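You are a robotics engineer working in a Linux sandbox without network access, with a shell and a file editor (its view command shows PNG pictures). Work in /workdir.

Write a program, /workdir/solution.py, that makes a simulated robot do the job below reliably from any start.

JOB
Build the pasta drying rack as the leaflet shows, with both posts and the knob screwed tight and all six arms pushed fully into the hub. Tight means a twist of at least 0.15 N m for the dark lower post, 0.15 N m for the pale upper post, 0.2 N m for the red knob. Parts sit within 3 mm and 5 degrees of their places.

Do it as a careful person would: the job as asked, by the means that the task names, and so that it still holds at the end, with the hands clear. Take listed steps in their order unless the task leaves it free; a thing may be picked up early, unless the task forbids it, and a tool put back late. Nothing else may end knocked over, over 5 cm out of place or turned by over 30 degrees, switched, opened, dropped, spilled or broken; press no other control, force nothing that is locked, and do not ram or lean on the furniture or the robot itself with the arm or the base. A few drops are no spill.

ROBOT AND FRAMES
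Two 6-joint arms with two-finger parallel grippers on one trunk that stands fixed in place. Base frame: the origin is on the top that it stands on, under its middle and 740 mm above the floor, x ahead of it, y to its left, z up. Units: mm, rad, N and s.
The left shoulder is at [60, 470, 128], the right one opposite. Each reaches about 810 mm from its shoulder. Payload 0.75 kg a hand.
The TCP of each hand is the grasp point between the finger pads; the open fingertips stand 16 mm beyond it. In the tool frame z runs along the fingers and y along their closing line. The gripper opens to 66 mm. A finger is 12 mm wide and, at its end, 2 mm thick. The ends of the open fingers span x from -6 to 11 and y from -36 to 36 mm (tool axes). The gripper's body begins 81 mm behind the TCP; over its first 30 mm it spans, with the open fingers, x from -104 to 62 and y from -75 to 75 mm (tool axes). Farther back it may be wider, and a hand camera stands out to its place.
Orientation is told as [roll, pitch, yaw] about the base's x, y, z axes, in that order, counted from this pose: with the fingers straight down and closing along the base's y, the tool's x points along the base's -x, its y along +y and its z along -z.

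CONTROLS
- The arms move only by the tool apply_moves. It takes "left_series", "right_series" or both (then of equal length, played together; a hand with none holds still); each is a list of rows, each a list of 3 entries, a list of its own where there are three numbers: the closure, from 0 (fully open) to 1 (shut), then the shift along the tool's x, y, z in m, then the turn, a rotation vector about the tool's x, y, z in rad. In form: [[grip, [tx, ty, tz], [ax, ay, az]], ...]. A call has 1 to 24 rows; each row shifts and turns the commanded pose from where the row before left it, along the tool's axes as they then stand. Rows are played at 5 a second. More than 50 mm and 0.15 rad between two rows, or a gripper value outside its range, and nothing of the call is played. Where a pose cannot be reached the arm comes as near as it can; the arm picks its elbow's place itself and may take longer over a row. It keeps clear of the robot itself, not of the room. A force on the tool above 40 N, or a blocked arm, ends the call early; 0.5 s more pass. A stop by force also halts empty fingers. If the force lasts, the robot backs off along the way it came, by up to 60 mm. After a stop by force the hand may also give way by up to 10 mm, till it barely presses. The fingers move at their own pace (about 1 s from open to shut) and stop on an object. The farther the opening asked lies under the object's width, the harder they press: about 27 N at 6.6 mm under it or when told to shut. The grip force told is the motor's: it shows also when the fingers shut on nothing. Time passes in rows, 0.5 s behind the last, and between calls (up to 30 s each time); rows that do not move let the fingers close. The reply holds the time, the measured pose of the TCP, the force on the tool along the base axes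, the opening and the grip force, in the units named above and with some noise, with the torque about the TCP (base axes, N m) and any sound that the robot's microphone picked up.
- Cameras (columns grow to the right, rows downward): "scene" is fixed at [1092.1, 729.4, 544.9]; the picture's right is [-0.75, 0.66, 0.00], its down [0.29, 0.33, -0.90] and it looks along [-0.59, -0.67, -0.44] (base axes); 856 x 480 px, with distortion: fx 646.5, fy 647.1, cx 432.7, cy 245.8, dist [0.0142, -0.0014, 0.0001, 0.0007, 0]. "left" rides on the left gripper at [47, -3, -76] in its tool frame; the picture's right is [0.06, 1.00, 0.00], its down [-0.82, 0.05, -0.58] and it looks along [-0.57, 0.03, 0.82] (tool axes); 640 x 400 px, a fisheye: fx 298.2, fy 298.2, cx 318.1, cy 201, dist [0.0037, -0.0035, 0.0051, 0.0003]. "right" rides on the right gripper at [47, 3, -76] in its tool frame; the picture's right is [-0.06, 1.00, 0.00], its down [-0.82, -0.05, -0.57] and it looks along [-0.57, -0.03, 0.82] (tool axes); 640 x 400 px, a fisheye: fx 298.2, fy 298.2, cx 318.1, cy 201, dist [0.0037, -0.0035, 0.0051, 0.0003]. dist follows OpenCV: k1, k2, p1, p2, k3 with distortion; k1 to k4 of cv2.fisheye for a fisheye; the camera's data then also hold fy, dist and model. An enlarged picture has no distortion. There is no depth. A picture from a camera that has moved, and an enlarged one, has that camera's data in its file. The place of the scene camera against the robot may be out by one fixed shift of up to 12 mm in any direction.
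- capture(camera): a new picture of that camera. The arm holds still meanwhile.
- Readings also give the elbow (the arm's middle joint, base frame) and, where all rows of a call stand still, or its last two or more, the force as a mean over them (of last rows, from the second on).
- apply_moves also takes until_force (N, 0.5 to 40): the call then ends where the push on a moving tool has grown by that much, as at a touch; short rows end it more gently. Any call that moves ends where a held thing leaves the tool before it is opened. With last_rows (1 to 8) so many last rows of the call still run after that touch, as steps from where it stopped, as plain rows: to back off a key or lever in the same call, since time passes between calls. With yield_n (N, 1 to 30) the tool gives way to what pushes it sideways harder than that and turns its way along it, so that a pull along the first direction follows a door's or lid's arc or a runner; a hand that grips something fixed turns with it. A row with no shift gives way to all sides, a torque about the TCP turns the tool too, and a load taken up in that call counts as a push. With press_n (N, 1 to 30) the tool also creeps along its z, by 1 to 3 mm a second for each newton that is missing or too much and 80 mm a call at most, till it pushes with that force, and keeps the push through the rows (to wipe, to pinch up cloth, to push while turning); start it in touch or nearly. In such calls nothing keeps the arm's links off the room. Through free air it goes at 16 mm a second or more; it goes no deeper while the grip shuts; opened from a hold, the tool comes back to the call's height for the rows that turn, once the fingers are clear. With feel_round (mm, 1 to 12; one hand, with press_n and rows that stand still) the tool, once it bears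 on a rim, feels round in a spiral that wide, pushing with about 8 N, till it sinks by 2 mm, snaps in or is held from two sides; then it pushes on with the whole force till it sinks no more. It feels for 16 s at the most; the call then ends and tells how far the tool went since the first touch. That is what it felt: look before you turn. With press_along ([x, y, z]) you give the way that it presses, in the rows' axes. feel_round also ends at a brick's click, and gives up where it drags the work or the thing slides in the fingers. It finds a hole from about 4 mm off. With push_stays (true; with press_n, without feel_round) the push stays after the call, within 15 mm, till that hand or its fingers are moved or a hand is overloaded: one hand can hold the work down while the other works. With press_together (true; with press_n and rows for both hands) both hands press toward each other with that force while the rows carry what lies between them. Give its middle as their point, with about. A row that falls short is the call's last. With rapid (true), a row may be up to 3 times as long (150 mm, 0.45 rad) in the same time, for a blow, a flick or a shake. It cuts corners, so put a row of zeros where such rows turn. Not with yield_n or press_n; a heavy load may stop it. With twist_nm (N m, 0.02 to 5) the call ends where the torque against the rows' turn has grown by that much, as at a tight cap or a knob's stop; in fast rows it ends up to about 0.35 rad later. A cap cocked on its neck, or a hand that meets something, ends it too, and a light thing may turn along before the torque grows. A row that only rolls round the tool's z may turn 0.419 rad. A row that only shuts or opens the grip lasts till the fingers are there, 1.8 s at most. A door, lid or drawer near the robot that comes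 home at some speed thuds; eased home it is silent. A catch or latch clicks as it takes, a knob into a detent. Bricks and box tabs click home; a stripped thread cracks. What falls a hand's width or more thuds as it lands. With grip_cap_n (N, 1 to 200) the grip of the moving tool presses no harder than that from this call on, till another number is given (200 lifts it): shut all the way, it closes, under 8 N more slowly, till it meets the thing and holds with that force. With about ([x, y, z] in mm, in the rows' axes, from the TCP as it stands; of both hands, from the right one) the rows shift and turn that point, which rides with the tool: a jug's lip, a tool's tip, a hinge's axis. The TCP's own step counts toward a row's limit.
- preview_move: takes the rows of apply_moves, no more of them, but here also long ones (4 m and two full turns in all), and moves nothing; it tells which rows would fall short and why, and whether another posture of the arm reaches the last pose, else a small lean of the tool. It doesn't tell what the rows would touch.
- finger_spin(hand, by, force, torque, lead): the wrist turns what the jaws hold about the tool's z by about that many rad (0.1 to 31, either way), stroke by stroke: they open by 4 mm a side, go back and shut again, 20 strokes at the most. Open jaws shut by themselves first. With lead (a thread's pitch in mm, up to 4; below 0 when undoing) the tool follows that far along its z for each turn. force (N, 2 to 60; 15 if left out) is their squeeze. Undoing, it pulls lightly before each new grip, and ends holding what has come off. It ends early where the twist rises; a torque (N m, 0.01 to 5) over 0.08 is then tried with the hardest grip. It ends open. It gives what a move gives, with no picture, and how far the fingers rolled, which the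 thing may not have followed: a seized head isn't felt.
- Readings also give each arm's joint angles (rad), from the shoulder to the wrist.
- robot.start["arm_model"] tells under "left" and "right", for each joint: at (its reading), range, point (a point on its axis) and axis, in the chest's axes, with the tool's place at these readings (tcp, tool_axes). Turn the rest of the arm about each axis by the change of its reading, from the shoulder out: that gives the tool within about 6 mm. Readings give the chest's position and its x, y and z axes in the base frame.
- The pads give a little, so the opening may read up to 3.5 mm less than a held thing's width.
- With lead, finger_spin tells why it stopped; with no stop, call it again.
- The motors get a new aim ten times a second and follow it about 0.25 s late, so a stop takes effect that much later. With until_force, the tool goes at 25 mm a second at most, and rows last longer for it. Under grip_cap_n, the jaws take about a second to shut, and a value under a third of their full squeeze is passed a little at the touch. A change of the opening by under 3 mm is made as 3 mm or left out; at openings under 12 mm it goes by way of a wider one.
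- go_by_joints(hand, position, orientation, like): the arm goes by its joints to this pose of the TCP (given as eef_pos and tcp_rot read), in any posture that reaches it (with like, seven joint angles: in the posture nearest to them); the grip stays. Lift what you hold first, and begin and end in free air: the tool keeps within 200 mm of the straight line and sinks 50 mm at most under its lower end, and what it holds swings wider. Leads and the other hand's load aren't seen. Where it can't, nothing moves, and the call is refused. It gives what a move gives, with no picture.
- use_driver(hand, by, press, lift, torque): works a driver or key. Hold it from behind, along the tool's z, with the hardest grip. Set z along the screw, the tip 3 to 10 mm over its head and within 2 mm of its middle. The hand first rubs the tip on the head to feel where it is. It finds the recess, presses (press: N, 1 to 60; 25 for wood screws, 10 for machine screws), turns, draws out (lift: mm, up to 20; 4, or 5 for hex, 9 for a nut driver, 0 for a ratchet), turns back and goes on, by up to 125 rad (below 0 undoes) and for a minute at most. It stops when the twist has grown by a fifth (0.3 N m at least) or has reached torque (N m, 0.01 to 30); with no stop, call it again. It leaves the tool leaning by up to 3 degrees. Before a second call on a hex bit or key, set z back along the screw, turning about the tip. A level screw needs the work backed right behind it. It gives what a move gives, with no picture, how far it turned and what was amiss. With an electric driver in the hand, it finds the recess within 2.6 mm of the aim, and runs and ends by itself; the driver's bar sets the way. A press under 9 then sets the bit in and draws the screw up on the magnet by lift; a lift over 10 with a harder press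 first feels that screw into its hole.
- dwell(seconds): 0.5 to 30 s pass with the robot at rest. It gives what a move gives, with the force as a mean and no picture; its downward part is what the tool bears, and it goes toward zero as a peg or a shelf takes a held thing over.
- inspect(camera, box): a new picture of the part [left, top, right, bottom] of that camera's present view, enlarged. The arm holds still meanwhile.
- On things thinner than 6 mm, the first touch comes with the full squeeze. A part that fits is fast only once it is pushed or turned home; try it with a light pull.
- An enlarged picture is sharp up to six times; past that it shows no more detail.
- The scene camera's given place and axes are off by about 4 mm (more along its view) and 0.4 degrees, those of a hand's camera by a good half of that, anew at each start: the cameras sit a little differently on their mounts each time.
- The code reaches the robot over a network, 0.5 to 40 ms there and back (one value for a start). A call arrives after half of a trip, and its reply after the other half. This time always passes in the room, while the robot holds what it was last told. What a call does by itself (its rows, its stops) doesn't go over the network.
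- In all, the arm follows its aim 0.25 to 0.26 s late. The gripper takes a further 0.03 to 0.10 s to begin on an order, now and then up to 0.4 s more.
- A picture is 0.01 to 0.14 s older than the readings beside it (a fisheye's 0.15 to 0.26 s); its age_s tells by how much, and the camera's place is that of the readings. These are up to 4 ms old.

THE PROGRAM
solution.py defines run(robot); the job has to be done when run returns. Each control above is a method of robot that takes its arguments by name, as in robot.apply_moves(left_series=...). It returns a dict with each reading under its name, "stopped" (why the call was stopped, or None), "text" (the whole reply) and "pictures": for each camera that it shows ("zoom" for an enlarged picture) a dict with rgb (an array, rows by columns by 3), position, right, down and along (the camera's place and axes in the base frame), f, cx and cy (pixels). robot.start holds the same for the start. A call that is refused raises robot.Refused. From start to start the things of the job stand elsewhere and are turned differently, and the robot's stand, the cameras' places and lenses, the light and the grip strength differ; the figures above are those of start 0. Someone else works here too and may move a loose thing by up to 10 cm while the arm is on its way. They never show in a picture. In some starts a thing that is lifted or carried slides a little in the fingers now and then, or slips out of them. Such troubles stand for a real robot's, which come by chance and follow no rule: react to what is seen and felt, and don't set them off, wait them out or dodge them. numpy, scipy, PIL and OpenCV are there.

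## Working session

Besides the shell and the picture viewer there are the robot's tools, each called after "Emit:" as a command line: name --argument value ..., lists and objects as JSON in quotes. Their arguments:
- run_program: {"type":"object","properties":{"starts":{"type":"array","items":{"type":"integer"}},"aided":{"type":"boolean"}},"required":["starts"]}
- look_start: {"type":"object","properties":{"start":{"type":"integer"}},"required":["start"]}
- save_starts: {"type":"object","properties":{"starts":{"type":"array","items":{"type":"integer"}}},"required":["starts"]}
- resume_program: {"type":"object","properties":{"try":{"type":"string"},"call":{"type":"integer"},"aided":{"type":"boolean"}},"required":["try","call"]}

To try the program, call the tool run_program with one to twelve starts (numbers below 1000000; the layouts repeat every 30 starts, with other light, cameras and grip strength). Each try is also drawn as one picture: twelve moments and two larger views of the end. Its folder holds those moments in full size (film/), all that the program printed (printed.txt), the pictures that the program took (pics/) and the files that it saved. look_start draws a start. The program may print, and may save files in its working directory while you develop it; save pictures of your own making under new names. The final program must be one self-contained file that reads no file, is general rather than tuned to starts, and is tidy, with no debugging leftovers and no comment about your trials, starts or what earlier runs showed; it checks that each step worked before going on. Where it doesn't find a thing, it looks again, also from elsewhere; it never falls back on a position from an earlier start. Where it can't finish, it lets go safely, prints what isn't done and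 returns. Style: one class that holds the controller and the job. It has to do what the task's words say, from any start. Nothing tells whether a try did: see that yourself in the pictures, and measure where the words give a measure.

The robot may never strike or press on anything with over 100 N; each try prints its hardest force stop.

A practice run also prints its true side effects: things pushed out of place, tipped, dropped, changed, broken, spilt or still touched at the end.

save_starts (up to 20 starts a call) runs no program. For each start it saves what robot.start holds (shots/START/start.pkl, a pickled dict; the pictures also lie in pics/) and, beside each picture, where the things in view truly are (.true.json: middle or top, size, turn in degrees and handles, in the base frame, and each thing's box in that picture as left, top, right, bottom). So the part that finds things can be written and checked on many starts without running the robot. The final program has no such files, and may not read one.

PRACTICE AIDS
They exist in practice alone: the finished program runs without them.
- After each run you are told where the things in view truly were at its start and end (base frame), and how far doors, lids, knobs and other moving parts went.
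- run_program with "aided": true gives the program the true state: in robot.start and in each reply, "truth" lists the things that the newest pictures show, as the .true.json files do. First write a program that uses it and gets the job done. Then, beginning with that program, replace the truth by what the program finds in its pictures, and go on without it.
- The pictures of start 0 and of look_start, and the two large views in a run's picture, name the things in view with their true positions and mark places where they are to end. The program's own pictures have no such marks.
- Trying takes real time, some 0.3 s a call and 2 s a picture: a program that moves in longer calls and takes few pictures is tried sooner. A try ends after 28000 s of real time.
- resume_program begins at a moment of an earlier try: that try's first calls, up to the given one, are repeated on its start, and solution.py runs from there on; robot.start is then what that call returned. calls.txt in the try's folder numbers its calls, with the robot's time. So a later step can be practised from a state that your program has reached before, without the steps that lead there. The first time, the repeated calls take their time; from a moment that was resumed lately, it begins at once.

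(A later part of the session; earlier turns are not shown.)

```bash
cd /workdir; cat src/q_spokes.py
```

```text
    # ------------------------------------------------------------ the wooden arms

    def hole_way(self, hole):
        return self.hub.at[:3, :3] @ HOLES[hole]

    def spoke_pose(self, hole, depth, roll=0.0, end=1):
        """The pose of a wooden arm with one end or the other so deep in a hole. Without roll, its upper side is up."""
        way = HOLES[hole]
        return self.hub.at @ pose(way * (HUB_FLAT + 70 - depth) + EZ * HOLE_Z, turn(way * roll) @ frame(way * end, EZ))

    def tool_for(self, arm, hole, depth, roll):
        hold = arm.load.links[-1].at
        return self.spoke_pose(hole, depth, roll, np.sign(hold[0, 2])) @ inv(hold)

    def tip_in_hole(self, dowel, hole):
        """A wooden arm's inner end against the mouth of a hole: to the side, upward and inward."""
        ends = apply(inv(self.hub.at) @ dowel.at, [70 * EZ, -70 * EZ]) - HOLES[hole] * HUB_FLAT - EZ * HOLE_Z
        return ends[np.argmin(ends @ HOLES[hole])] @ np.column_stack([np.cross(EZ, HOLES[hole]), EZ, -HOLES[hole]])

    def depth_in(self, dowel, hole):
        """How deep a wooden arm sits in a hole; below zero if it is not in it."""
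        side, up, depth = self.tip_in_hole(dowel, hole)
        return depth if np.hypot(side, up) < 3.5 and depth < HOLE_DEPTH + 6 else min(depth, -1.0)

    def on_spoke(self, hole, reach):
        """The point of a wooden arm's axis that lies so far from the hub's, and its way from there to the hole's axis."""
        dowel, way, centre = self.spokes[hole], self.hole_way(hole), apply(self.hub.at, EZ * HOLE_Z)
        point = apply(dowel.at, EZ * (reach - (dowel.at[:3, 3] - centre) @ way) / (dowel.at[:3, 2] @ way))
        return point, centre + way * reach - point

    def outer_end(self, hole):
        dowel = self.spokes[hole]
        return apply(dowel.at, 70 * EZ * np.sign(dowel.at[:3, 2] @ self.hole_way(hole)))

    def look_at_hub(self, arms, holes=(), shift=1.5):
        """Measures the hub, the wooden arms that are held at it and those in the holes; tells whether all were seen."""
        loads, spokes = [arm.load for arm in arms if arm.load], [self.spokes[hole] for hole in holes]
        for doubt in (shift, 4 * shift + 4):
            blur(self.foot.links[0], (doubt, doubt, 0.2), (0.1, 0.1, 0))
            blur(self.hub.links[-1], 0.02, (0, 0, doubt))
            for load in loads:
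                blur(load.links[-1], (doubt, 0.1, 0.4 * doubt), (0.2, doubt, 0.3), about=np.zeros(3))
            for hole, spoke in zip(holes, spokes):
                blur(spoke.links[-1], (0.1, 0.1, min(2 * doubt, 8)), (min(doubt, 4), min(doubt, 4), 0),
                     frame(HOLES[hole], EZ), HOLES[hole] * (HUB_FLAT - 6) + EZ * HOLE_Z)
            window = middle(self.hub) + np.array([[x, y, z] for x in (-45, 45) for y in (-45, 45) for z in (-25, 25)])
            views = [self.picture(arm.camera, np.vstack([window, apply(arm.joints.at, [0, 0, 10])])) for arm in arms]
            wide = np.vstack([window] + [apply(b.at, skin("arm")) for b in loads + spokes])
            seen = self.look([self.pale, self.hub, self.knob] + loads + spokes, views + [self.picture(self.scene, wide)])
            if all(b in seen for b in [self.hub] + loads + spokes):
                return all(self.depth_in(spoke, hole) > 2 for hole, spoke in zip(holes, spokes))
        return False

    def watch_hub(self, arms, holes=(), shift=1.5):
        if not self.look_at_hub(arms, holes, shift):
            raise RuntimeError("the hub or a wooden arm at it is not seen where it should be")

    def is_filled(self, hole, arms=()):
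        """Looks whether a wooden arm that is out of the hands is in a hole, and counts it to the rack or as lost."""
        dowel = self.spokes.get(hole) or next((b for b in self.dowels if not self.knows(b)), None)
        if dowel is None:
            return False
        depth = self.depth_in(dowel, hole) if hole in self.spokes else 0
        self.forget(dowel)
        reset(dowel.links[0], inv(self.hub.at) @ self.spoke_pose(hole, depth if depth > 2 else 10))
        dowel.links, self.spokes[hole] = self.hub.links + dowel.links, dowel
        self.remember(dowel)
        self.rack = [b for b in self.rack if b is not dowel]
        if self.look_at_hub(arms, [hole], 2.5):
            self.rack.append(dowel)
        else:
            self.forget(self.spokes.pop(hole))
        return hole in self.spokes

    def fetch_dowel(self, arm, hole):
        """Picks a wooden arm up, a lost one first, so that it can be offered to a hole with as little roll as may be."""
        dowel = min((b for b in self.dowels if b not in self.rack and b is not arm.other.load),
                    key=lambda b: norm(middle(b) - arm.shoulder) * self.knows(b))
        choices = [np.array([self.spoke_pose(hole, 14, rad(roll), end) for roll in rolls for end in (1, -1)])
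                   for rolls in ((0,), (-6, 6), range(0, 360, 10))]
        self.fetch(dowel, choices, self.hole_way(hole) * 40, [arm])

    def free_rolls(self, arm, hole, depths, opening):
        """What it costs to hold the wooden arm at a hole, for each of ROLLS."""
        q, costs = joints_for(arm, np.array([[self.tool_for(arm, hole, depth, roll) for roll in ROLLS] for depth in depths]))
        costs, upright = costs.max(0), np.array([self.tool_for(arm, hole, 0, roll)[2, 2] < -0.42 for roll in ROLLS])
        usable = np.isfinite(costs) & upright
        if usable.any():
            usable[usable] = self.clearances(arm, q[-1, usable], opening) > 2
        return np.where(usable, costs, np.inf)

    def present(self, arm, hole):
        """Brings the end of the held wooden arm into the mouth of a hole; returns its roll there."""
        dowel, hold = arm.load, arm.load.links[-1].at
        costs = self.free_rolls(arm, hole, (-22, 14), 34) + np.minimum(((ROLLS - self.first_roll(arm, hole)) / rad(4)) ** 2, 12)
        if not np.isfinite(costs).any():
            self.put_down(arm, np.vstack(self.free_rests(dowel, [arm])))
            raise RuntimeError("a wooden arm cannot be brought to its hole as it is held")
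        roll, tip = ROLLS[costs.argmin()], apply(hold, -70 * EZ * np.sign(hold[0, 2]))
        self.travel(arm, self.solved(arm, self.tool_for(arm, hole, -22, roll)), 12.0)
        for _ in range(4):
            for depth in (-6, -3):
                self.watch_load(arm)
                self.slide(arm, self.tool_for(arm, hole, depth, roll), 6.0, 1.0, tip)
            if self.try_depth(arm, hole, 5, roll) > 2.5:
                return roll
            self.slide(arm, self.tool_for(arm, hole, -8, roll), 4.0)
        raise RuntimeError("a wooden arm does not go into its hole")

    def first_roll(self, arm, hole):
        return 0.0

    def watch_load(self, arm):
        seen = self.look_at_hub([arm])
        if not self.holds(arm):
            raise RuntimeError("a wooden arm slipped out of the fingers")
        if not seen and not (self.look_at_load(arm) and self.look_at_hub([arm])):
            raise RuntimeError("the hub or the wooden arm before it is not seen")

    def try_depth(self, arm, hole, depth, roll):
        """Moves the held wooden arm gently toward a depth in its hole; returns the depth that it has then."""
        self.lower(arm, self.tool_for(arm, hole, depth, roll), 2.5)
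        self.watch_load(arm)
        say('try', arm.name, hole, depth, 'roll %.0f' % np.degrees(roll), self.tip_in_hole(arm.load, hole), self.hub.at[:3, 3])
        return self.depth_in(arm.load, hole)

    def twist(self, arm, hole, roll):
        """Rolls the held wooden arm a step farther in its hole, if need be with a new grip; returns the tool's roll."""
        free = np.roll(np.isfinite(self.free_rolls(arm, hole, (2, 14), 30)), -np.abs(wrap(ROLLS - roll)).argmin())
        ahead, behind = (np.argmin(side) * (ROLLS[1] - ROLLS[0]) for side in (free[:0:-1], free[1:])[::int(arm.side)])
        if ahead < TWIST_STEP:
            self.set_fingers(arm, 26)
            behind = min(behind, 2 * TWIST_STEP)
            for step in np.linspace(0, behind, 4)[1:]:
                self.slide(arm, self.tool_for(arm, hole, 14, roll + arm.side * step), 8.0)
            roll, ahead = roll + arm.side * behind, ahead + behind
            self.settle(arm, self.tool_for(arm, hole, 14, roll), 1.2)
            self.set_fingers(arm, 0.0)
            self.watch_load(arm)
        roll -= arm.side * min(ahead, TWIST_STEP)
        self.twisted -= arm.side * min(ahead, TWIST_STEP)
        self.lower(arm, self.tool_for(arm, hole, 14, roll), 6.0)
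        return roll

    def insert(self, arm, hole):
        """Puts a wooden arm into a hole till its tight part holds it. One that finds no hold is twisted and tried again."""
        self.watch_hub([], (), 3.0)
        if not arm.load:
            self.fetch_dowel(arm, hole)
        roll = self.present(arm, hole)
        self.twisted = roll
        for _ in range(16):
            rest = self.hub.at[:3, 3]
            if self.try_depth(arm, hole, 13.5, roll) < 9.3:
                say('CAUGHT', arm.name, hole, 'az %.0f' % np.degrees(azimuth(self.hole_way(hole))), 'twist %.0f' % np.degrees(self.twisted), 'rho %.0f' % np.degrees(np.arcsin(arm.joints.at[2, 1])))
                break
            roll, rest = self.twist(arm, hole, roll), self.hub.at[:3, 3]
            if self.try_depth(arm, hole, 7, roll) > 11.5:
                say('CAUGHT LATE', arm.name, hole, 'twist %.0f' % np.degrees(self.twisted))
                break
            self.try_depth(arm, hole, 3.5, roll)
        else:
            say('NEVER CAUGHT')
        way = self.hole_way(hole)
        self.lower(arm, shifted(arm.joints.at, 0.8 * way * (way @ (rest - self.hub.at[:3, 3]))), 3.0)
        self.leave_in_hole(arm, hole)
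        if not self.is_filled(hole, [arm]):
            raise RuntimeError("a wooden arm did not stay in its hole")
        self.park(arm)

    def leave_in_hole(self, arm, hole):
        self.spokes[hole] = arm.load
        self.release(arm, 34, self.hub)
        self.slide(arm, backed(arm.joints.at, 35), 8.0)

    def press_inward(self, tools, way):
        """The left hand pushes against the way and the right one along it, harder step by step and then less again.
        A hand that is driven back pushes harder, so the rack stays where it is."""
        leads, farthest = [arm.lead for arm in self.arms], np.full(2, -np.inf)

        def push(forces):
            return self.exert([(arm, tool, -arm.side * way * force) for arm, tool, force in zip(self.arms, tools, forces)])

        for force in [*range(3, PUSH, 3), PUSH, PUSH]:
            gone = np.array([-arm.side * way @ arm.joints.at[:3, 3] for arm in self.arms])
            farthest = np.maximum(farthest, gone)
            stopped = push(force + np.clip(0.6 * (farthest - gone - 1), 0, 5))
            self.watch(force)
            if stopped or max(norm(arm.force) for arm in self.arms) > 34 or (farthest - gone).max() > 14:
                break
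        for share in (0.7, 0.4, 0.15) if not stopped else ():
            push([force * share] * 2)
        for arm, lead in zip(self.arms, leads):
            arm.lead = lead
        self.glide([(arm, [arm.q]) for arm in self.arms])

    def watch(self, force):
        pass

    def tools_along(self, hole, reach, contact):
        """Tool poses, leaning away from the hub and rolled in steps, with a point of the hand on a hole's axis."""
        axes = turn(EY * rad(20)) @ DOWN @ turn(EZ * np.pi)
        on_axis = self.hub.at @ pose(HOLES[hole] * reach + EZ * HOLE_Z, frame(EZ, HOLES[hole]))
        return np.array([on_axis @ pose(r=turn(EX * rad(roll)) @ axes) @ pose(-np.array(contact)) for roll in LEANS])

    def handiest(self, arm, tools, opening, hole):
        """Of rows of tool poses, one row for each of LEANS, the one that is easiest and begins clear of everything."""
        costs = joints_for(arm, tools)[1].max(1) + (LEANS / 50) ** 2
        best = self.free_goal(arm, tools[:, 0], costs, opening, [self.spokes[hole]])
        if best is None:
            raise RuntimeError(f"the {arm.name} hand does not get to a wooden arm")
        return best

    def push_home(self, holes):
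        """Presses two opposite wooden arms into the hub, with the sides of the shut fingers on their ends."""
        choices = []

        def tool_at(index, gap):
            on_axis = self.tools_along(holes[index], 0, PUSHER)[choices[index]]
            return shifted(on_axis, self.outer_end(holes[index]) + self.hole_way(holes[index]) * gap - apply(on_axis, PUSHER))

        for index, (arm, hole) in enumerate(zip(self.arms, holes)):
            arm.asked = 34
            choices.append(self.handiest(arm, np.stack([self.tools_along(hole, r, PUSHER) for r in (186, 140)], 1), 34, hole))
            self.travel(arm, self.solved(arm, tool_at(index, 22)), 10.0)
        self.watch_hub(self.arms, holes)
        for index, arm in enumerate(self.arms):
            arm.asked = 0.0
            self.slide(arm, tool_at(index, 2), 6.0, 1.2, PUSHER)
        self.press_inward([self.tools_along(hole, 150, PUSHER)[i] for hole, i in zip(holes, choices)], self.hole_way(holes[0]))
        for arm, hole in zip(self.arms, holes):
            arm.asked = 0.0
        self.glide([(arm, self.line(arm, shifted(arm.joints.at, self.hole_way(hole) * 16))) for arm, hole in zip(self.arms, holes)], 5.0)
        for arm in self.arms:
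            self.set_fingers(arm, 34)
        self.watch_hub(self.arms, holes, 4.0)
        self.watch('pushed')
        if min(self.depth_in(self.spokes[hole], hole) for hole in holes) < HOLE_DEPTH - 1.2:
            raise RuntimeError("a wooden arm has not gone all the way into the hub")

    def fit_pair(self, holes):
        for arm, hole in zip(self.arms, holes):
            if arm.load or not self.is_filled(hole):
                self.insert(arm, hole)
        self.push_home(holes)

    def pinch_spokes(self, hands, angle=0.0):
        """Grips wooden arms on the rack, given as (arm, hole), in a way that lets the rack be turned by the angle."""
        for arm, hole in hands:
            turns = np.array([turned(np.eye(4), -EZ * a, self.hub.at[:3, 3]) for a in np.linspace(0, angle, 8)])
            best = self.handiest(arm, turns @ self.tools_along(hole, PINCH_REACH, PINCH)[:, None], 34, hole)

            def tool():
                return shifted(self.tools_along(hole, PINCH_REACH, PINCH)[best], -self.on_spoke(hole, PINCH_REACH)[1])

            arm.asked = 34
            self.travel(arm, self.solved(arm, backed(tool(), 30)), 10.0)
            self.watch_hub([arm], [hole])
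            self.slide(arm, tool(), 8.0, 1.2)
        for arm, _ in hands:
            self.set_fingers(arm, 0.0)

    def turn_rack(self, holes, angle):
        """Turns the rack clockwise, the way that tightens it, by the two opposite wooden arms that the hands grip."""
        centre, before = self.hub.at[:3, 3], [arm.joints.at[:3, 3] for arm in self.arms]
        turns = np.array([turned(np.eye(4), -EZ * a, centre) for a in np.linspace(0, angle, 20)[1:]])
        leads = [arm.lead for arm in self.arms]
        self.glide([(arm, list(self.solved(arm, turns @ arm.joints.at))) for arm in self.arms], 12.0)
        after = [arm.joints.at[:3, 3] for arm in self.arms]
        for arm, lead in zip(self.arms, leads):
            arm.lead = lead
        own, base = self.hub.links[-1], self.foot.links[0]
        own.at = own.at @ pose(r=turn(EZ * wrap(azimuth(after[0] - after[1]) - azimuth(before[0] - before[1]))))
        base.at = shifted(base.at, (np.mean(after, 0) - np.mean(before, 0)) * [1, 1, 0])
        self.place_parts()

    def straighten(self, hands, angle=0.0):
        """Grips wooden arms, turns the rack by them if an angle is given, and sets them true to their holes."""
        arms, holes = zip(*hands)
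        self.pinch_spokes(hands, angle + rad(4) * (angle > 0))
        if angle:
            self.turn_rack(holes, angle)
        for attempt in range(6):
            self.watch_hub(arms, holes, 1.5 if attempt else 4.0)
            self.watch('straighten')
            misses = [(arm, self.on_spoke(hole, PINCH_REACH)[1]) for arm, hole in hands]
            misses = [(arm, miss) for arm, miss in misses if norm(miss) > 1.0]
            if not misses:
                break
            self.glide([(arm, self.line(arm, shifted(arm.joints.at, miss))) for arm, miss in misses], 2.5)
        for arm in arms:
            self.set_fingers(arm, 34)
        for arm in arms:
            self.slide(arm, backed(arm.joints.at, 32), 8.0)
        self.watch_hub(arms, holes)
        self.watch('let go')
        if max(norm(self.on_spoke(hole, 80)[1]) for hole in holes) > 1.6:
            raise RuntimeError("a wooden arm does not stand straight")

    def turn_on(self, holes, last):
        """Sets a pair of wooden arms straight and, but for the last, turns the next pair of holes toward the hands."""
        angle = 0.0 if last else wrap(azimuth(self.hole_way((holes[0] + 1) % 6)) - FACING)
        self.straighten(list(zip(self.arms, holes)), angle * (angle > rad(12)))
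        for arm in self.arms:
            self.park(arm)

    def fit_spokes(self):
        self.persist(self.watch_hub, [], (), 4.0)
        first = max(range(6), key=lambda hole: self.hole_way(hole) @ heading(FACING))
        for pair in range(3):
            holes = self.holes = (first + pair) % 6, (first + pair + 3) % 6
            self.persist(self.fit_pair, holes)
            checkpoint(self, 'pair%d' % pair)
            self.persist(self.turn_on, holes, pair == 2)
            say('PAIR DONE', pair, dow(self))
```

```bash
cd /workdir; cat src/a_head.py src/b_shapes.py src/c_views.py
```

```text
"""Builds the pasta drying rack with two soft arms, guided by fitting the parts' outlines to camera pictures."""
from types import SimpleNamespace as Record

import cv2
import numpy as np
from scipy.spatial import ConvexHull, cKDTree
from scipy.spatial.transform import Rotation

EX, EY, EZ = np.eye(3)
DOWN = np.diag([-1.0, 1.0, -1.0])
rad = np.radians
norm = np.linalg.norm


# ---------------------------------------------------------------- poses (4 x 4 matrices, mm)

def unit(v):
    return v / (norm(v, axis=-1, keepdims=True) + 1e-12)


def turn(v):
    """Rotation matrix of a rotation vector."""
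    angle = float(np.sqrt(v[0] * v[0] + v[1] * v[1] + v[2] * v[2]))
    if angle < 1e-12:
        return np.eye(3)
    k = np.array([[0, -v[2], v[1]], [v[2], 0, -v[0]], [-v[1], v[0], 0]]) / angle
    return np.eye(3) + np.sin(angle) * k + (1 - np.cos(angle)) * k @ k


def rotvec(r):
    return Rotation.from_matrix(r[:3, :3]).as_rotvec()


def pose(p=(0, 0, 0), r=None):
    t = np.eye(4)
    t[:3, 3] = p
    if r is not None:
        t[:3, :3] = r
    return t


def inv(t):
    return pose(-t[:3, :3].T @ t[:3, 3], t[:3, :3].T)


def apply(t, points):
    return np.asarray(points, float) @ t[:3, :3].T + t[:3, 3]


def shifted(t, d):
    return pose(t[:3, 3] + d, t[:3, :3])


def turned(t, v, about):
    """The pose t turned by the rotation vector v about a point, all in the base frame."""
    r = turn(v)
    return pose(r @ (t[:3, 3] - about) + about, r @ t[:3, :3])


def swing(a, b):
    """The shortest rotation vector that takes direction a to direction b."""
    axis = np.cross(a, b)
    return unit(axis) * np.arctan2(norm(axis), np.dot(a, b))


def frame(z, x):
    """Axes with the given z and an x as near as possible to the given one."""
    z = unit(np.asarray(z, float))
    y = unit(np.cross(z, x))
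    return np.column_stack([np.cross(y, z), y, z])


def heading(angle):
    return np.array([np.cos(angle), np.sin(angle), 0.0])


def azimuth(v):
    return float(np.arctan2(v[1], v[0]))


def wrap(angle, period=2 * np.pi):
    return (angle + period / 2) % period - period / 2


def blend(a, b, s):
    return pose(a[:3, 3] + s * (b[:3, 3] - a[:3, 3]), a[:3, :3] @ turn(s * rotvec(a[:3, :3].T @ b[:3, :3])))


# ---------------------------------------------------------------- the parts' shapes

def stud(base, top):
    return [(3.8, base, "steel"), (3.8, top - 1.0, "steel"), (3.0, top, "steel"), (0, top, "steel")]


def lathe(material, points, tip=()):
    return [(r, z, material) for r, z in points] + list(tip)


# Turned profiles (radius, height, material of the stretch that ends there), bottom to top.
PROFILES = {
    "foot": lathe("marble", [(0, 3), (80, 3), (80, 21.5), (77.5, 24), (3.8, 24)], stud(24, 37)[1:]),
    "dark": lathe("dark", [(0, 0), (17, 0), (17, 15), (14.5, 23), (14.5, 88), (16, 94), (16, 100), (3.8, 100)],
                  stud(100, 113)[1:]),
    "pale": lathe("pale", [(0, 0), (13.5, 0), (13.5, 15), (12, 22), (12, 82), (15, 88), (15, 90), (6, 90), (6, 123),
                           (4.5, 124.5), (3.8, 124.5)], stud(124.5, 137)[1:]),
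    "knob": lathe("red", [(0, 0), (12, 0), (12, 14), (17, 18), (17, 28), (12, 33), (0, 33)]),
    "hub": lathe("dark", [(30, 26), (15, 26), (15, 36), (6.5, 36), (6.5, 30)]),
    "arm": lathe("pale", [(0, -70), (4.9, -70), (6, -68.8), (6, 68.8), (4.9, 70), (0, 70)]),
}
HUB_FLAT, HUB_SIDE, HOLE_Z, HOLE_MOUTH, HOLE_DEPTH = 30.0, 26.0, 13.0, 7.8, 18.5
HOLES = np.array([heading(rad(60 * k)) for k in range(6)])
TRAY_HALF, TRAY_CORNER, TRAY_RIM, TRAY_FLOOR = np.array([140.0, 110.0]), 16.0, 13.2, 5.0
SPAN = {"foot": (0, 37, 80), "dark": (0, 113, 17), "pale": (0, 137, 15), "knob": (0, 33, 17), "hub": (0, 36, 35),
        "arm": (-70, 70, 6), "tray": (0, TRAY_RIM, 175), "finger": (0, 16, 12), "leaflet": (0, 265, 250)}
THICKNESS = {"foot": 15, "dark": 8, "pale": 6, "knob": 8, "hub": 8, "arm": 4, "tray": 15, "finger": 3, "leaflet": 5}
ROUGHNESS = {"tray": 2.0, "leaflet": 2.5, "foot": 0.3}
NAMES = {"foot": "foot", "dark": "lower post", "pale": "upper post", "hub": "hub", "knob": "knob", "arm": "wooden arm"}
CRADLES_X, CRADLE_Z = (-4, 46, 96), 23.0
LEAFLET_HALF, LEAFLET_DEPTH, LEAFLET_LENGTH, LEAFLET_EDGE = 211.0, 193.0, 302.0, np.array([0, 0, 5.0])
LEAFLET_UP, LEAFLET_OUT = np.array([-0.5, 0, 0.866]), np.array([0.866, 0, 0.5])
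# Cylinders (radius, bottom, top) that together enclose each part.
CYLINDERS = {"foot": [(80, 0, 24), (4, 24, 37)], "dark": [(17, 0, 23), (14.5, 23, 88), (16, 88, 100), (4, 100, 113)],
             "pale": [(13.5, 0, 22), (12, 22, 82), (15, 82, 90), (6, 90, 137)], "knob": [(12, 0, 15), (17, 15, 33)],
             "hub": [(34.6, 0, 26), (15, 26, 36)], "arm": [(6, -70, 70)]}
COLOUR_OF = {"foot": "marble", "dark": "dark", "pale": "pale", "knob": "red", "hub": "dark", "arm": "pale",
             "tray": "blue", "finger": "black", "leaflet": "marble"}
# The corners of a fingertip as its own camera sees them, with y counted from the pad.
FINGERTIP = np.array([(12.9, 8.9, -2.7), (9.6, 1.2, 14.25), (9.35, 0.0, 14.8), (-0.4, 0.0, 14.55), (-6.3, 1.3, -2.7)])
# Sections through a finger (z, x from and to, y to and from), and the planes round each stretch between two of them.
FINGER_SECTIONS = np.array([(-70, -30, 30, 42, 9), (-40, -29, 29, 33, 6.2), (-3, -6.5, 13, 9, 2), (15, -0.5, 9.5, 1.5, 1)])
FINGER_SOLIDS = [ConvexHull([(x, y, row[0]) for row in pair for x in row[1:3] for y in row[3:]]).equations
                 for pair in zip(FINGER_SECTIONS, FINGER_SECTIONS[1:])]


def part(kind, *links):
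    """A body at the end of a chain of links. Its tag makes it equal to itself alone."""
    return Record(tag=object(), kind=kind, links=list(links), at=chained(links))


def middle(body):
    low, high, _ = SPAN[body.kind]
    return apply(body.at, [0, 0, (low + high) / 2])


def bound(kind):
    low, high, radius = SPAN[kind]
    return float(np.hypot((high - low) / 2, radius))


def tray_distance(p):
    d = np.abs(p[..., :2]) - TRAY_HALF + TRAY_CORNER
    return norm(np.maximum(d, 0), axis=-1) + np.minimum(d.max(-1), 0) - TRAY_CORNER


def cylinder_distance(p, radius, low, high):
    d = np.stack([np.hypot(p[..., 0], p[..., 1]) - radius, np.abs(p[..., 2] - (low + high) / 2) - (high - low) / 2], -1)
    return norm(np.maximum(d, 0), axis=-1) + np.minimum(d.max(-1), 0)


def distance(body, points):
    """How far the points lie outside a body, in mm."""
    p = apply(inv(body.at), points)
    x, y, z = np.moveaxis(p, -1, 0)
    if body.kind == "leaflet":
        d = np.stack([(p - LEAFLET_EDGE) @ LEAFLET_OUT, np.abs(y) - LEAFLET_HALF, z - SPAN["leaflet"][1],
                      -x - LEAFLET_DEPTH], -1)
        return norm(np.maximum(d, 0), axis=-1) + np.minimum(d.max(-1), 0)
    if body.kind == "tray":
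        edge = tray_distance(p)
        rim = np.hypot(edge + 2, np.maximum(z + 2 - TRAY_RIM, 0)) - 2
        cradles = np.stack([np.abs((np.clip(x, -28, 120) + 29) % 50 - 25) + np.abs(x - np.clip(x, -28, 120)) - 10,
                            np.abs(np.abs(y) - 45) - 4, z - CRADLE_Z], -1)
        peg = cylinder_distance(p - [-90, 55 * np.sign(body.at[1, 3]), 0], 3.5, 0, 20)
        return np.min([rim, np.maximum(edge, z - TRAY_FLOOR), norm(np.maximum(cradles, 0), axis=-1), peg], axis=0)
    return np.min([cylinder_distance(p, *piece) for piece in CYLINDERS[body.kind]], axis=0)


def skin(kind):
    """Points all over a part, in its own frame."""
    around = np.array([heading(rad(30 * k)) for k in range(12)])
    return np.vstack([around[::1 if radius > 10 else 3] * radius + EZ * z for radius, low, high in CYLINDERS[kind]
                      for z in np.linspace(low, high, int((high - low) / 14) + 2)])


def inside(kind, p, depth):
    """Which points (in the part's own frame) lie that deep within it."""
    z = p[..., 2]
    low, high, _ = SPAN[kind]
    within = (z > low + depth) & (z < high - depth)
    if kind == "tray":
        return within & (tray_distance(p) < -depth) & ((z < TRAY_FLOOR - depth) | (tray_distance(p) > depth - 4))
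    r = np.hypot(p[..., 0], p[..., 1])
    if kind == "hub":
        flat = np.abs(p @ HOLES[:3].T).max(-1)
        return within & (r > 6.5 + depth) & (((flat < HUB_FLAT - depth) & (z < HUB_SIDE - depth)) | (r < 15 - depth))
    radii, heights = np.array([row[:2] for row in PROFILES[kind][1:-1]]).T
    heights = heights + 1e-4 * np.arange(len(heights))
    return within & (r < np.minimum(np.interp(z - depth, heights, radii), np.interp(z + depth, heights, radii)) - depth)


def line_points(a, b, outward, step):
    n = max(1, int(norm(b - a) / step))
    s = (np.arange(n) + 0.5) / n
    return a + s[:, None] * (b - a), np.tile(unit(b - a), (n, 1)), np.tile(outward, (n, 1))


def ring(radius, step):
    n = int(np.clip(2 * np.pi * radius / step, 10, 160))
    a = (np.arange(n) + 0.5) * 2 * np.pi / n
    return np.column_stack([np.cos(a), np.sin(a), 0 * a]), np.column_stack([-np.sin(a), np.cos(a), 0 * a])


def lathe_outline(profile, eye, step):
    rz = np.array([row[:2] for row in profile], float)
    along = unit(np.diff(rz, axis=0))
    normal = np.column_stack([along[:, 1], -along[:, 0]])
    reach, bearing = np.hypot(eye[0], eye[1]), azimuth(eye)
    for i, (nr, nz) in enumerate(normal):
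        if nr < 0.3 or norm(rz[i + 1] - rz[i]) < 2.5:
            continue
        c = (nr * rz[i, 0] - nz * (eye[2] - rz[i, 1])) / (nr * reach + 1e-9)
        for side in (-1, 1) if abs(c) < 1 else ():
            e = heading(bearing + side * np.arccos(c))
            ends = [e * r + EZ * z for r, z in rz[i:i + 2]]
            yield *line_points(*ends, e * nr + EZ * nz, step), True, profile[i + 1][2]
    for i in range(1, len(rz) - 1):
        bend = along[i - 1, 0] * along[i, 1] - along[i - 1, 1] * along[i, 0]
        if rz[i, 0] < 2 or bend <= 0:
            continue
        e, tangent = ring(rz[i, 0], step)
        p = e * rz[i, 0] + EZ * rz[i, 1]
        faces = [e * nr + EZ * nz for nr, nz in normal[i - 1:i + 1]]
        front = [(face * unit(eye - p)).sum(1) for face in faces]
        rim = (front[0] > 0) != (front[1] > 0)
        crease = (np.minimum(*front) > 0.12) & (bend > 0.5)
        for keep, is_rim in ((rim, True), (crease, False)):
            yield p[keep], tangent[keep], (faces[0] + faces[1])[keep], is_rim, profile[i][2]


def hub_outline(eye, step):
    corners = [heading(rad(60 * k - 30)) * HUB_FLAT / np.cos(rad(30)) for k in range(7)]
    front = HOLES @ eye > HUB_FLAT
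    top = EZ * HUB_SIDE
    for k in range(6):
        a, b, out = corners[k], corners[k + 1], HOLES[k]
        edges = [(a, b, out - EZ, eye[2] < 0), (a + top, b + top, out + EZ, eye[2] > HUB_SIDE),
                 (a, a + top, out + HOLES[k - 1], front[k - 1])]
        for start, end, outward, other in edges:
            if front[k] or other:
                yield *line_points(start, end, outward, step), bool(front[k] != other), "dark"
        centre = out * HUB_FLAT + EZ * HOLE_Z
        if unit(eye - centre) @ out > 0.3:
            e, tangent = ring(HOLE_MOUTH, step * 0.7)
            axes = frame(out, EZ)
            yield centre + e @ axes.T * HOLE_MOUTH, tangent @ axes.T, e @ axes.T, False, "dark"


def tray_outline(eye, step):
    """On the far sides the round rim shows against the table, on the near sides the foot of the wall."""
    bead = 2.0
    inner = TRAY_HALF - TRAY_CORNER
    points, outward = [], []
    for k in range(4):
        centre = np.append(inner * [(1, 1), (-1, 1), (-1, -1), (1, -1)][k], 0)
        following = np.append(inner * [(-1, 1), (-1, -1), (1, -1), (1, 1)][k], 0)
        for a in (22, 45, 68):
            outward.append(heading(rad(90 * k + a)))
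            points.append(centre)
        side = line_points(centre, following, heading(rad(90 * k + 90)), step * 1.5)
        points += list(side[0])
        outward += list(side[2])
    outward = np.array(outward)
    p = np.array(points) + outward * (TRAY_CORNER - bead) + EZ * (TRAY_RIM - bead)
    tangent = np.cross(EZ, outward)
    normal = unit(np.cross(tangent, eye - p))
    normal *= np.sign((normal * outward).sum(1))[:, None]
    near = normal[:, 2:] < -0.15
    yield np.where(near, p * [1, 1, 0] + outward * 1.3 + EZ * 1.5, p + normal * (bead + 0.4)), tangent, normal, True, "blue"


def leaflet_outline(step):
    corners = [LEAFLET_EDGE + EY * LEAFLET_HALF * side + LEAFLET_UP * LEAFLET_LENGTH * top
               for side, top in ((-1, 0), (1, 0), (1, 1), (-1, 1))]
    for k, outward in enumerate((-LEAFLET_UP, EY, LEAFLET_UP, -EY)):
        yield *line_points(corners[k], corners[(k + 1) % 4], outward, step), True, "marble"


def finger_outline(step):
    for a, b, outward in zip(FINGERTIP, FINGERTIP[1:], (EX, EZ, EZ - EY, -EX - EY)):
        yield *line_points(a, b, outward, step), True, "black"


def outline(kind, eye, step):
    """Points, tangents and outward directions of the edges that show from eye, all in the part's frame."""
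    if kind == "tray":
        pieces = list(tray_outline(eye, step))
    elif kind == "leaflet":
        pieces = list(leaflet_outline(step))
    elif kind == "finger":
        pieces = list(finger_outline(step))
    else:
        pieces = list(lathe_outline(PROFILES[kind], eye, step))
        if kind == "hub":
            pieces += list(hub_outline(eye, step))
    counts = [len(piece[0]) for piece in pieces]
    return Record(point=np.vstack([piece[0] for piece in pieces]), tangent=np.vstack([piece[1] for piece in pieces]),
                  outward=np.vstack([piece[2] for piece in pieces]),
                  rim=np.repeat([piece[3] for piece in pieces], counts),
                  material=np.repeat([piece[4] for piece in pieces], counts))


def hidden(points, eye, bodies):
    """Which points one of the bodies hides from eye."""
    ray, length = unit(eye - points), norm(eye - points, axis=1)
    result = np.zeros(len(points), bool)
    for body in bodies:
        if body.kind == "leaflet":
            far, near = (apply(inv(body.at), p) - LEAFLET_EDGE for p in (points, eye))
            crossing = far + (near - far) * ((far @ LEAFLET_OUT) / ((far - near) @ LEAFLET_OUT))[:, None]
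            result |= ((far @ LEAFLET_OUT * np.sign(near @ LEAFLET_OUT) < -2) & (np.abs(crossing[:, 1]) < LEAFLET_HALF)
                       & (np.abs(crossing @ LEAFLET_UP - LEAFLET_LENGTH / 2) < LEAFLET_LENGTH / 2))
            continue
        for planes in FINGER_SOLIDS if body.kind == "finger" else ():
            far, near = (apply(inv(body.at), p) @ planes[:, :3].T + planes[:, 3] for p in (points, eye))
            crossing = far / (far - near + 1e-9)
            result |= np.where(far >= near, crossing, 0).max(1).clip(0) < np.where(far < near, crossing, 1).min(1).clip(None, 1)
        centre, radius = middle(body), bound(body.kind) + 1
        nearest = ((centre - points) * ray).sum(1)
        half = np.sqrt(np.maximum(radius ** 2 - ((centre - points) ** 2).sum(1) + nearest ** 2, 0))
        start, end = np.maximum(nearest - half, 0.8), np.minimum(nearest + half, length)
        test = (end > start) & ~result
        if body.kind in ("tray", "finger") or not test.any():
            continue
        s = np.linspace(0, 1, 48) ** 1.5
        depth = start[test, None] + (end - start)[test, None] * s
        samples = apply(inv(body.at), points[test, None] + ray[test, None] * depth[..., None])
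        result[test] = inside(body.kind, samples, 0.25).any(1)
    return result


# ---------------------------------------------------------------- pictures

def make_view(picture):
    axes = np.column_stack([picture["right"], picture["down"], picture["along"]]).astype(float)
    return Record(rgb=np.asarray(picture["rgb"]), told=pose(picture["position"], Rotation.from_matrix(axes).as_matrix()),
                  focal=np.array([picture["f"], picture.get("fy", picture["f"])], float),
                  centre=np.array([picture["cx"], picture["cy"]], float), model=picture.get("model", "pinhole"),
                  dist=np.asarray(picture.get("dist", np.zeros(5)), float))


def to_pixels(view, local):
    """Pixels of points given in the camera's own frame."""
    xy, z = local[..., :2], local[..., 2:]
    k = view.dist
    if view.model == "fisheye":
        r = norm(xy, axis=-1, keepdims=True) + 1e-9
        t = np.arctan2(r, z)
        xy = xy / r * t * (1 + t ** 2 * (k[0] + t ** 2 * (k[1] + t ** 2 * (k[2] + t ** 2 * k[3]))))
    else:
        xy = xy / np.maximum(z, 1.0)
        if view.model == "radial":
            x, y = xy[..., 0], xy[..., 1]
            r2 = np.minimum(x * x + y * y, 2.0)
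            gain = 1 + r2 * (k[0] + r2 * (k[1] + r2 * k[4]))
            xy = np.stack([x * gain + 2 * k[2] * x * y + k[3] * (r2 + 2 * x * x),
                           y * gain + k[2] * (r2 + 2 * y * y) + 2 * k[3] * x * y], -1)
    return view.centre + xy * view.focal


def project(view, camera, points):
    return to_pixels(view, apply(inv(camera), points))


def in_picture(view, pixels, margin=0.0):
    size = np.array(view.rgb.shape[1::-1])
    fits = ((pixels >= margin) & (pixels <= size - 1 - margin)).all(-1)
    if view.model == "fisheye":
        fits &= norm(pixels - view.centre, axis=-1) < 1.07 * view.focal[0] - margin
    return fits


def sample(image, pixels):
    flat = pixels.reshape(-1, 2).astype(np.float32)
    grid = np.pad(flat, ((0, -len(flat) % 512 or 512), (0, 0))).reshape(-1, 512, 2)
    values = cv2.remap(image, grid, None, cv2.INTER_LINEAR, borderMode=cv2.BORDER_REPLICATE)
    return values.reshape((-1,) + image.shape[2:])[:len(flat)].reshape(pixels.shape[:-1] + image.shape[2:])


# Colours as (ln red/green, ln green/blue, ln brightness) against the table's: mean, spread, slope of first on second.
COLOURS = [
    ("table", (0.0, 0.0, -0.05), (0.018, 0.03, 0.22), 0.3),
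    ("table", (0.01, 0.02, -0.6), (0.025, 0.06, 0.35), 0.3),
    ("marble", (-0.05, -0.12, 0.1), (0.022, 0.04, 0.25), 0.3),
    ("marble", (-0.03, -0.06, -0.3), (0.022, 0.05, 0.3), 0.3),
    ("blue", (-0.25, -0.37, -0.7), (0.04, 0.07, 0.4), 0.6),
    ("pale", (0.11, 0.14, -0.1), (0.03, 0.07, 0.3), 0.45),
    ("pale", (0.17, 0.23, -0.6), (0.035, 0.1, 0.3), 0.45),
    ("dark", (0.28, 0.05, -1.2), (0.05, 0.14, 0.4), 0.4),
    ("dark", (0.11, -0.08, -0.5), (0.04, 0.05, 0.3), 0.4),
    ("red", (0.9, 0.0, -0.9), (0.18, 0.14, 0.5), 0.0),
    ("black", (-0.03, -0.03, -1.6), (0.04, 0.12, 0.5), 0.3),
]
MATERIALS = ["table", "marble", "blue", "pale", "dark", "red", "black"]


def colour_coordinates(rgb, table):
    v = np.log(rgb + np.float32(4)) - np.log(table + 4).astype(np.float32)
    return v[..., 0] - v[..., 1], v[..., 1] - v[..., 2], v @ np.float32([0.3, 0.5, 0.2])


def table_colour(view):
    """The colour of the table top in a camera's whole picture."""
    grid = np.mgrid[345:690:4, -560:560:4, 0:1].reshape(3, -1).T
    pixels = project(view, view.told, grid)
    rgb = sample(view.rgb, pixels[in_picture(view, pixels, 3)]).astype(float)
    a, b, _ = colour_coordinates(rgb, np.ones(3))
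    plain = (rgb.max(1) > 100) & (a + b > 0.1) & (a < 0.2)
    return np.median(rgb[plain], axis=0) if plain.sum() > 200 else None


def read_picture(view, table):
    """Adds to a view the chance of each material at each pixel, and the image in which edges are sought."""
    a, b, y = colour_coordinates(cv2.GaussianBlur(view.rgb.astype(np.float32), (0, 0), 0.8), table)
    plain = (np.abs(a) < 0.03) & (np.abs(b) < 0.05) & (y > -0.5)
    if plain.mean() > 0.05:
        y = y - np.percentile(y[plain], 65)
    noise = 0.012 * np.exp(-np.clip(y, -2.5, 0) * 0.8)
    chance = {name: 0 for name in MATERIALS}
    for name, mean, spread, slope in COLOURS:
        sa, sb = np.hypot(spread[0], noise), np.hypot(spread[1], noise)
        d = ((a - mean[0] - slope * (b - mean[1])) / sa) ** 2 + ((b - mean[1]) / sb) ** 2 + ((y - mean[2]) / spread[2]) ** 2
        chance[name] = chance[name] + (1 + d / 12) ** -7 / (sa * sb * spread[2])
    total = sum(chance.values()) + 0.5
    view.chance = {name: (value / total).astype(np.float32) for name, value in chance.items()}
    view.glare = (view.rgb.max(2) > 246).astype(np.float32)
    v = np.log(view.rgb.astype(np.float32) + 25)
    view.tones = cv2.GaussianBlur(v + 1.5 * (v - v.mean(2, keepdims=True)), (0, 0), 0.6)
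    return view
```

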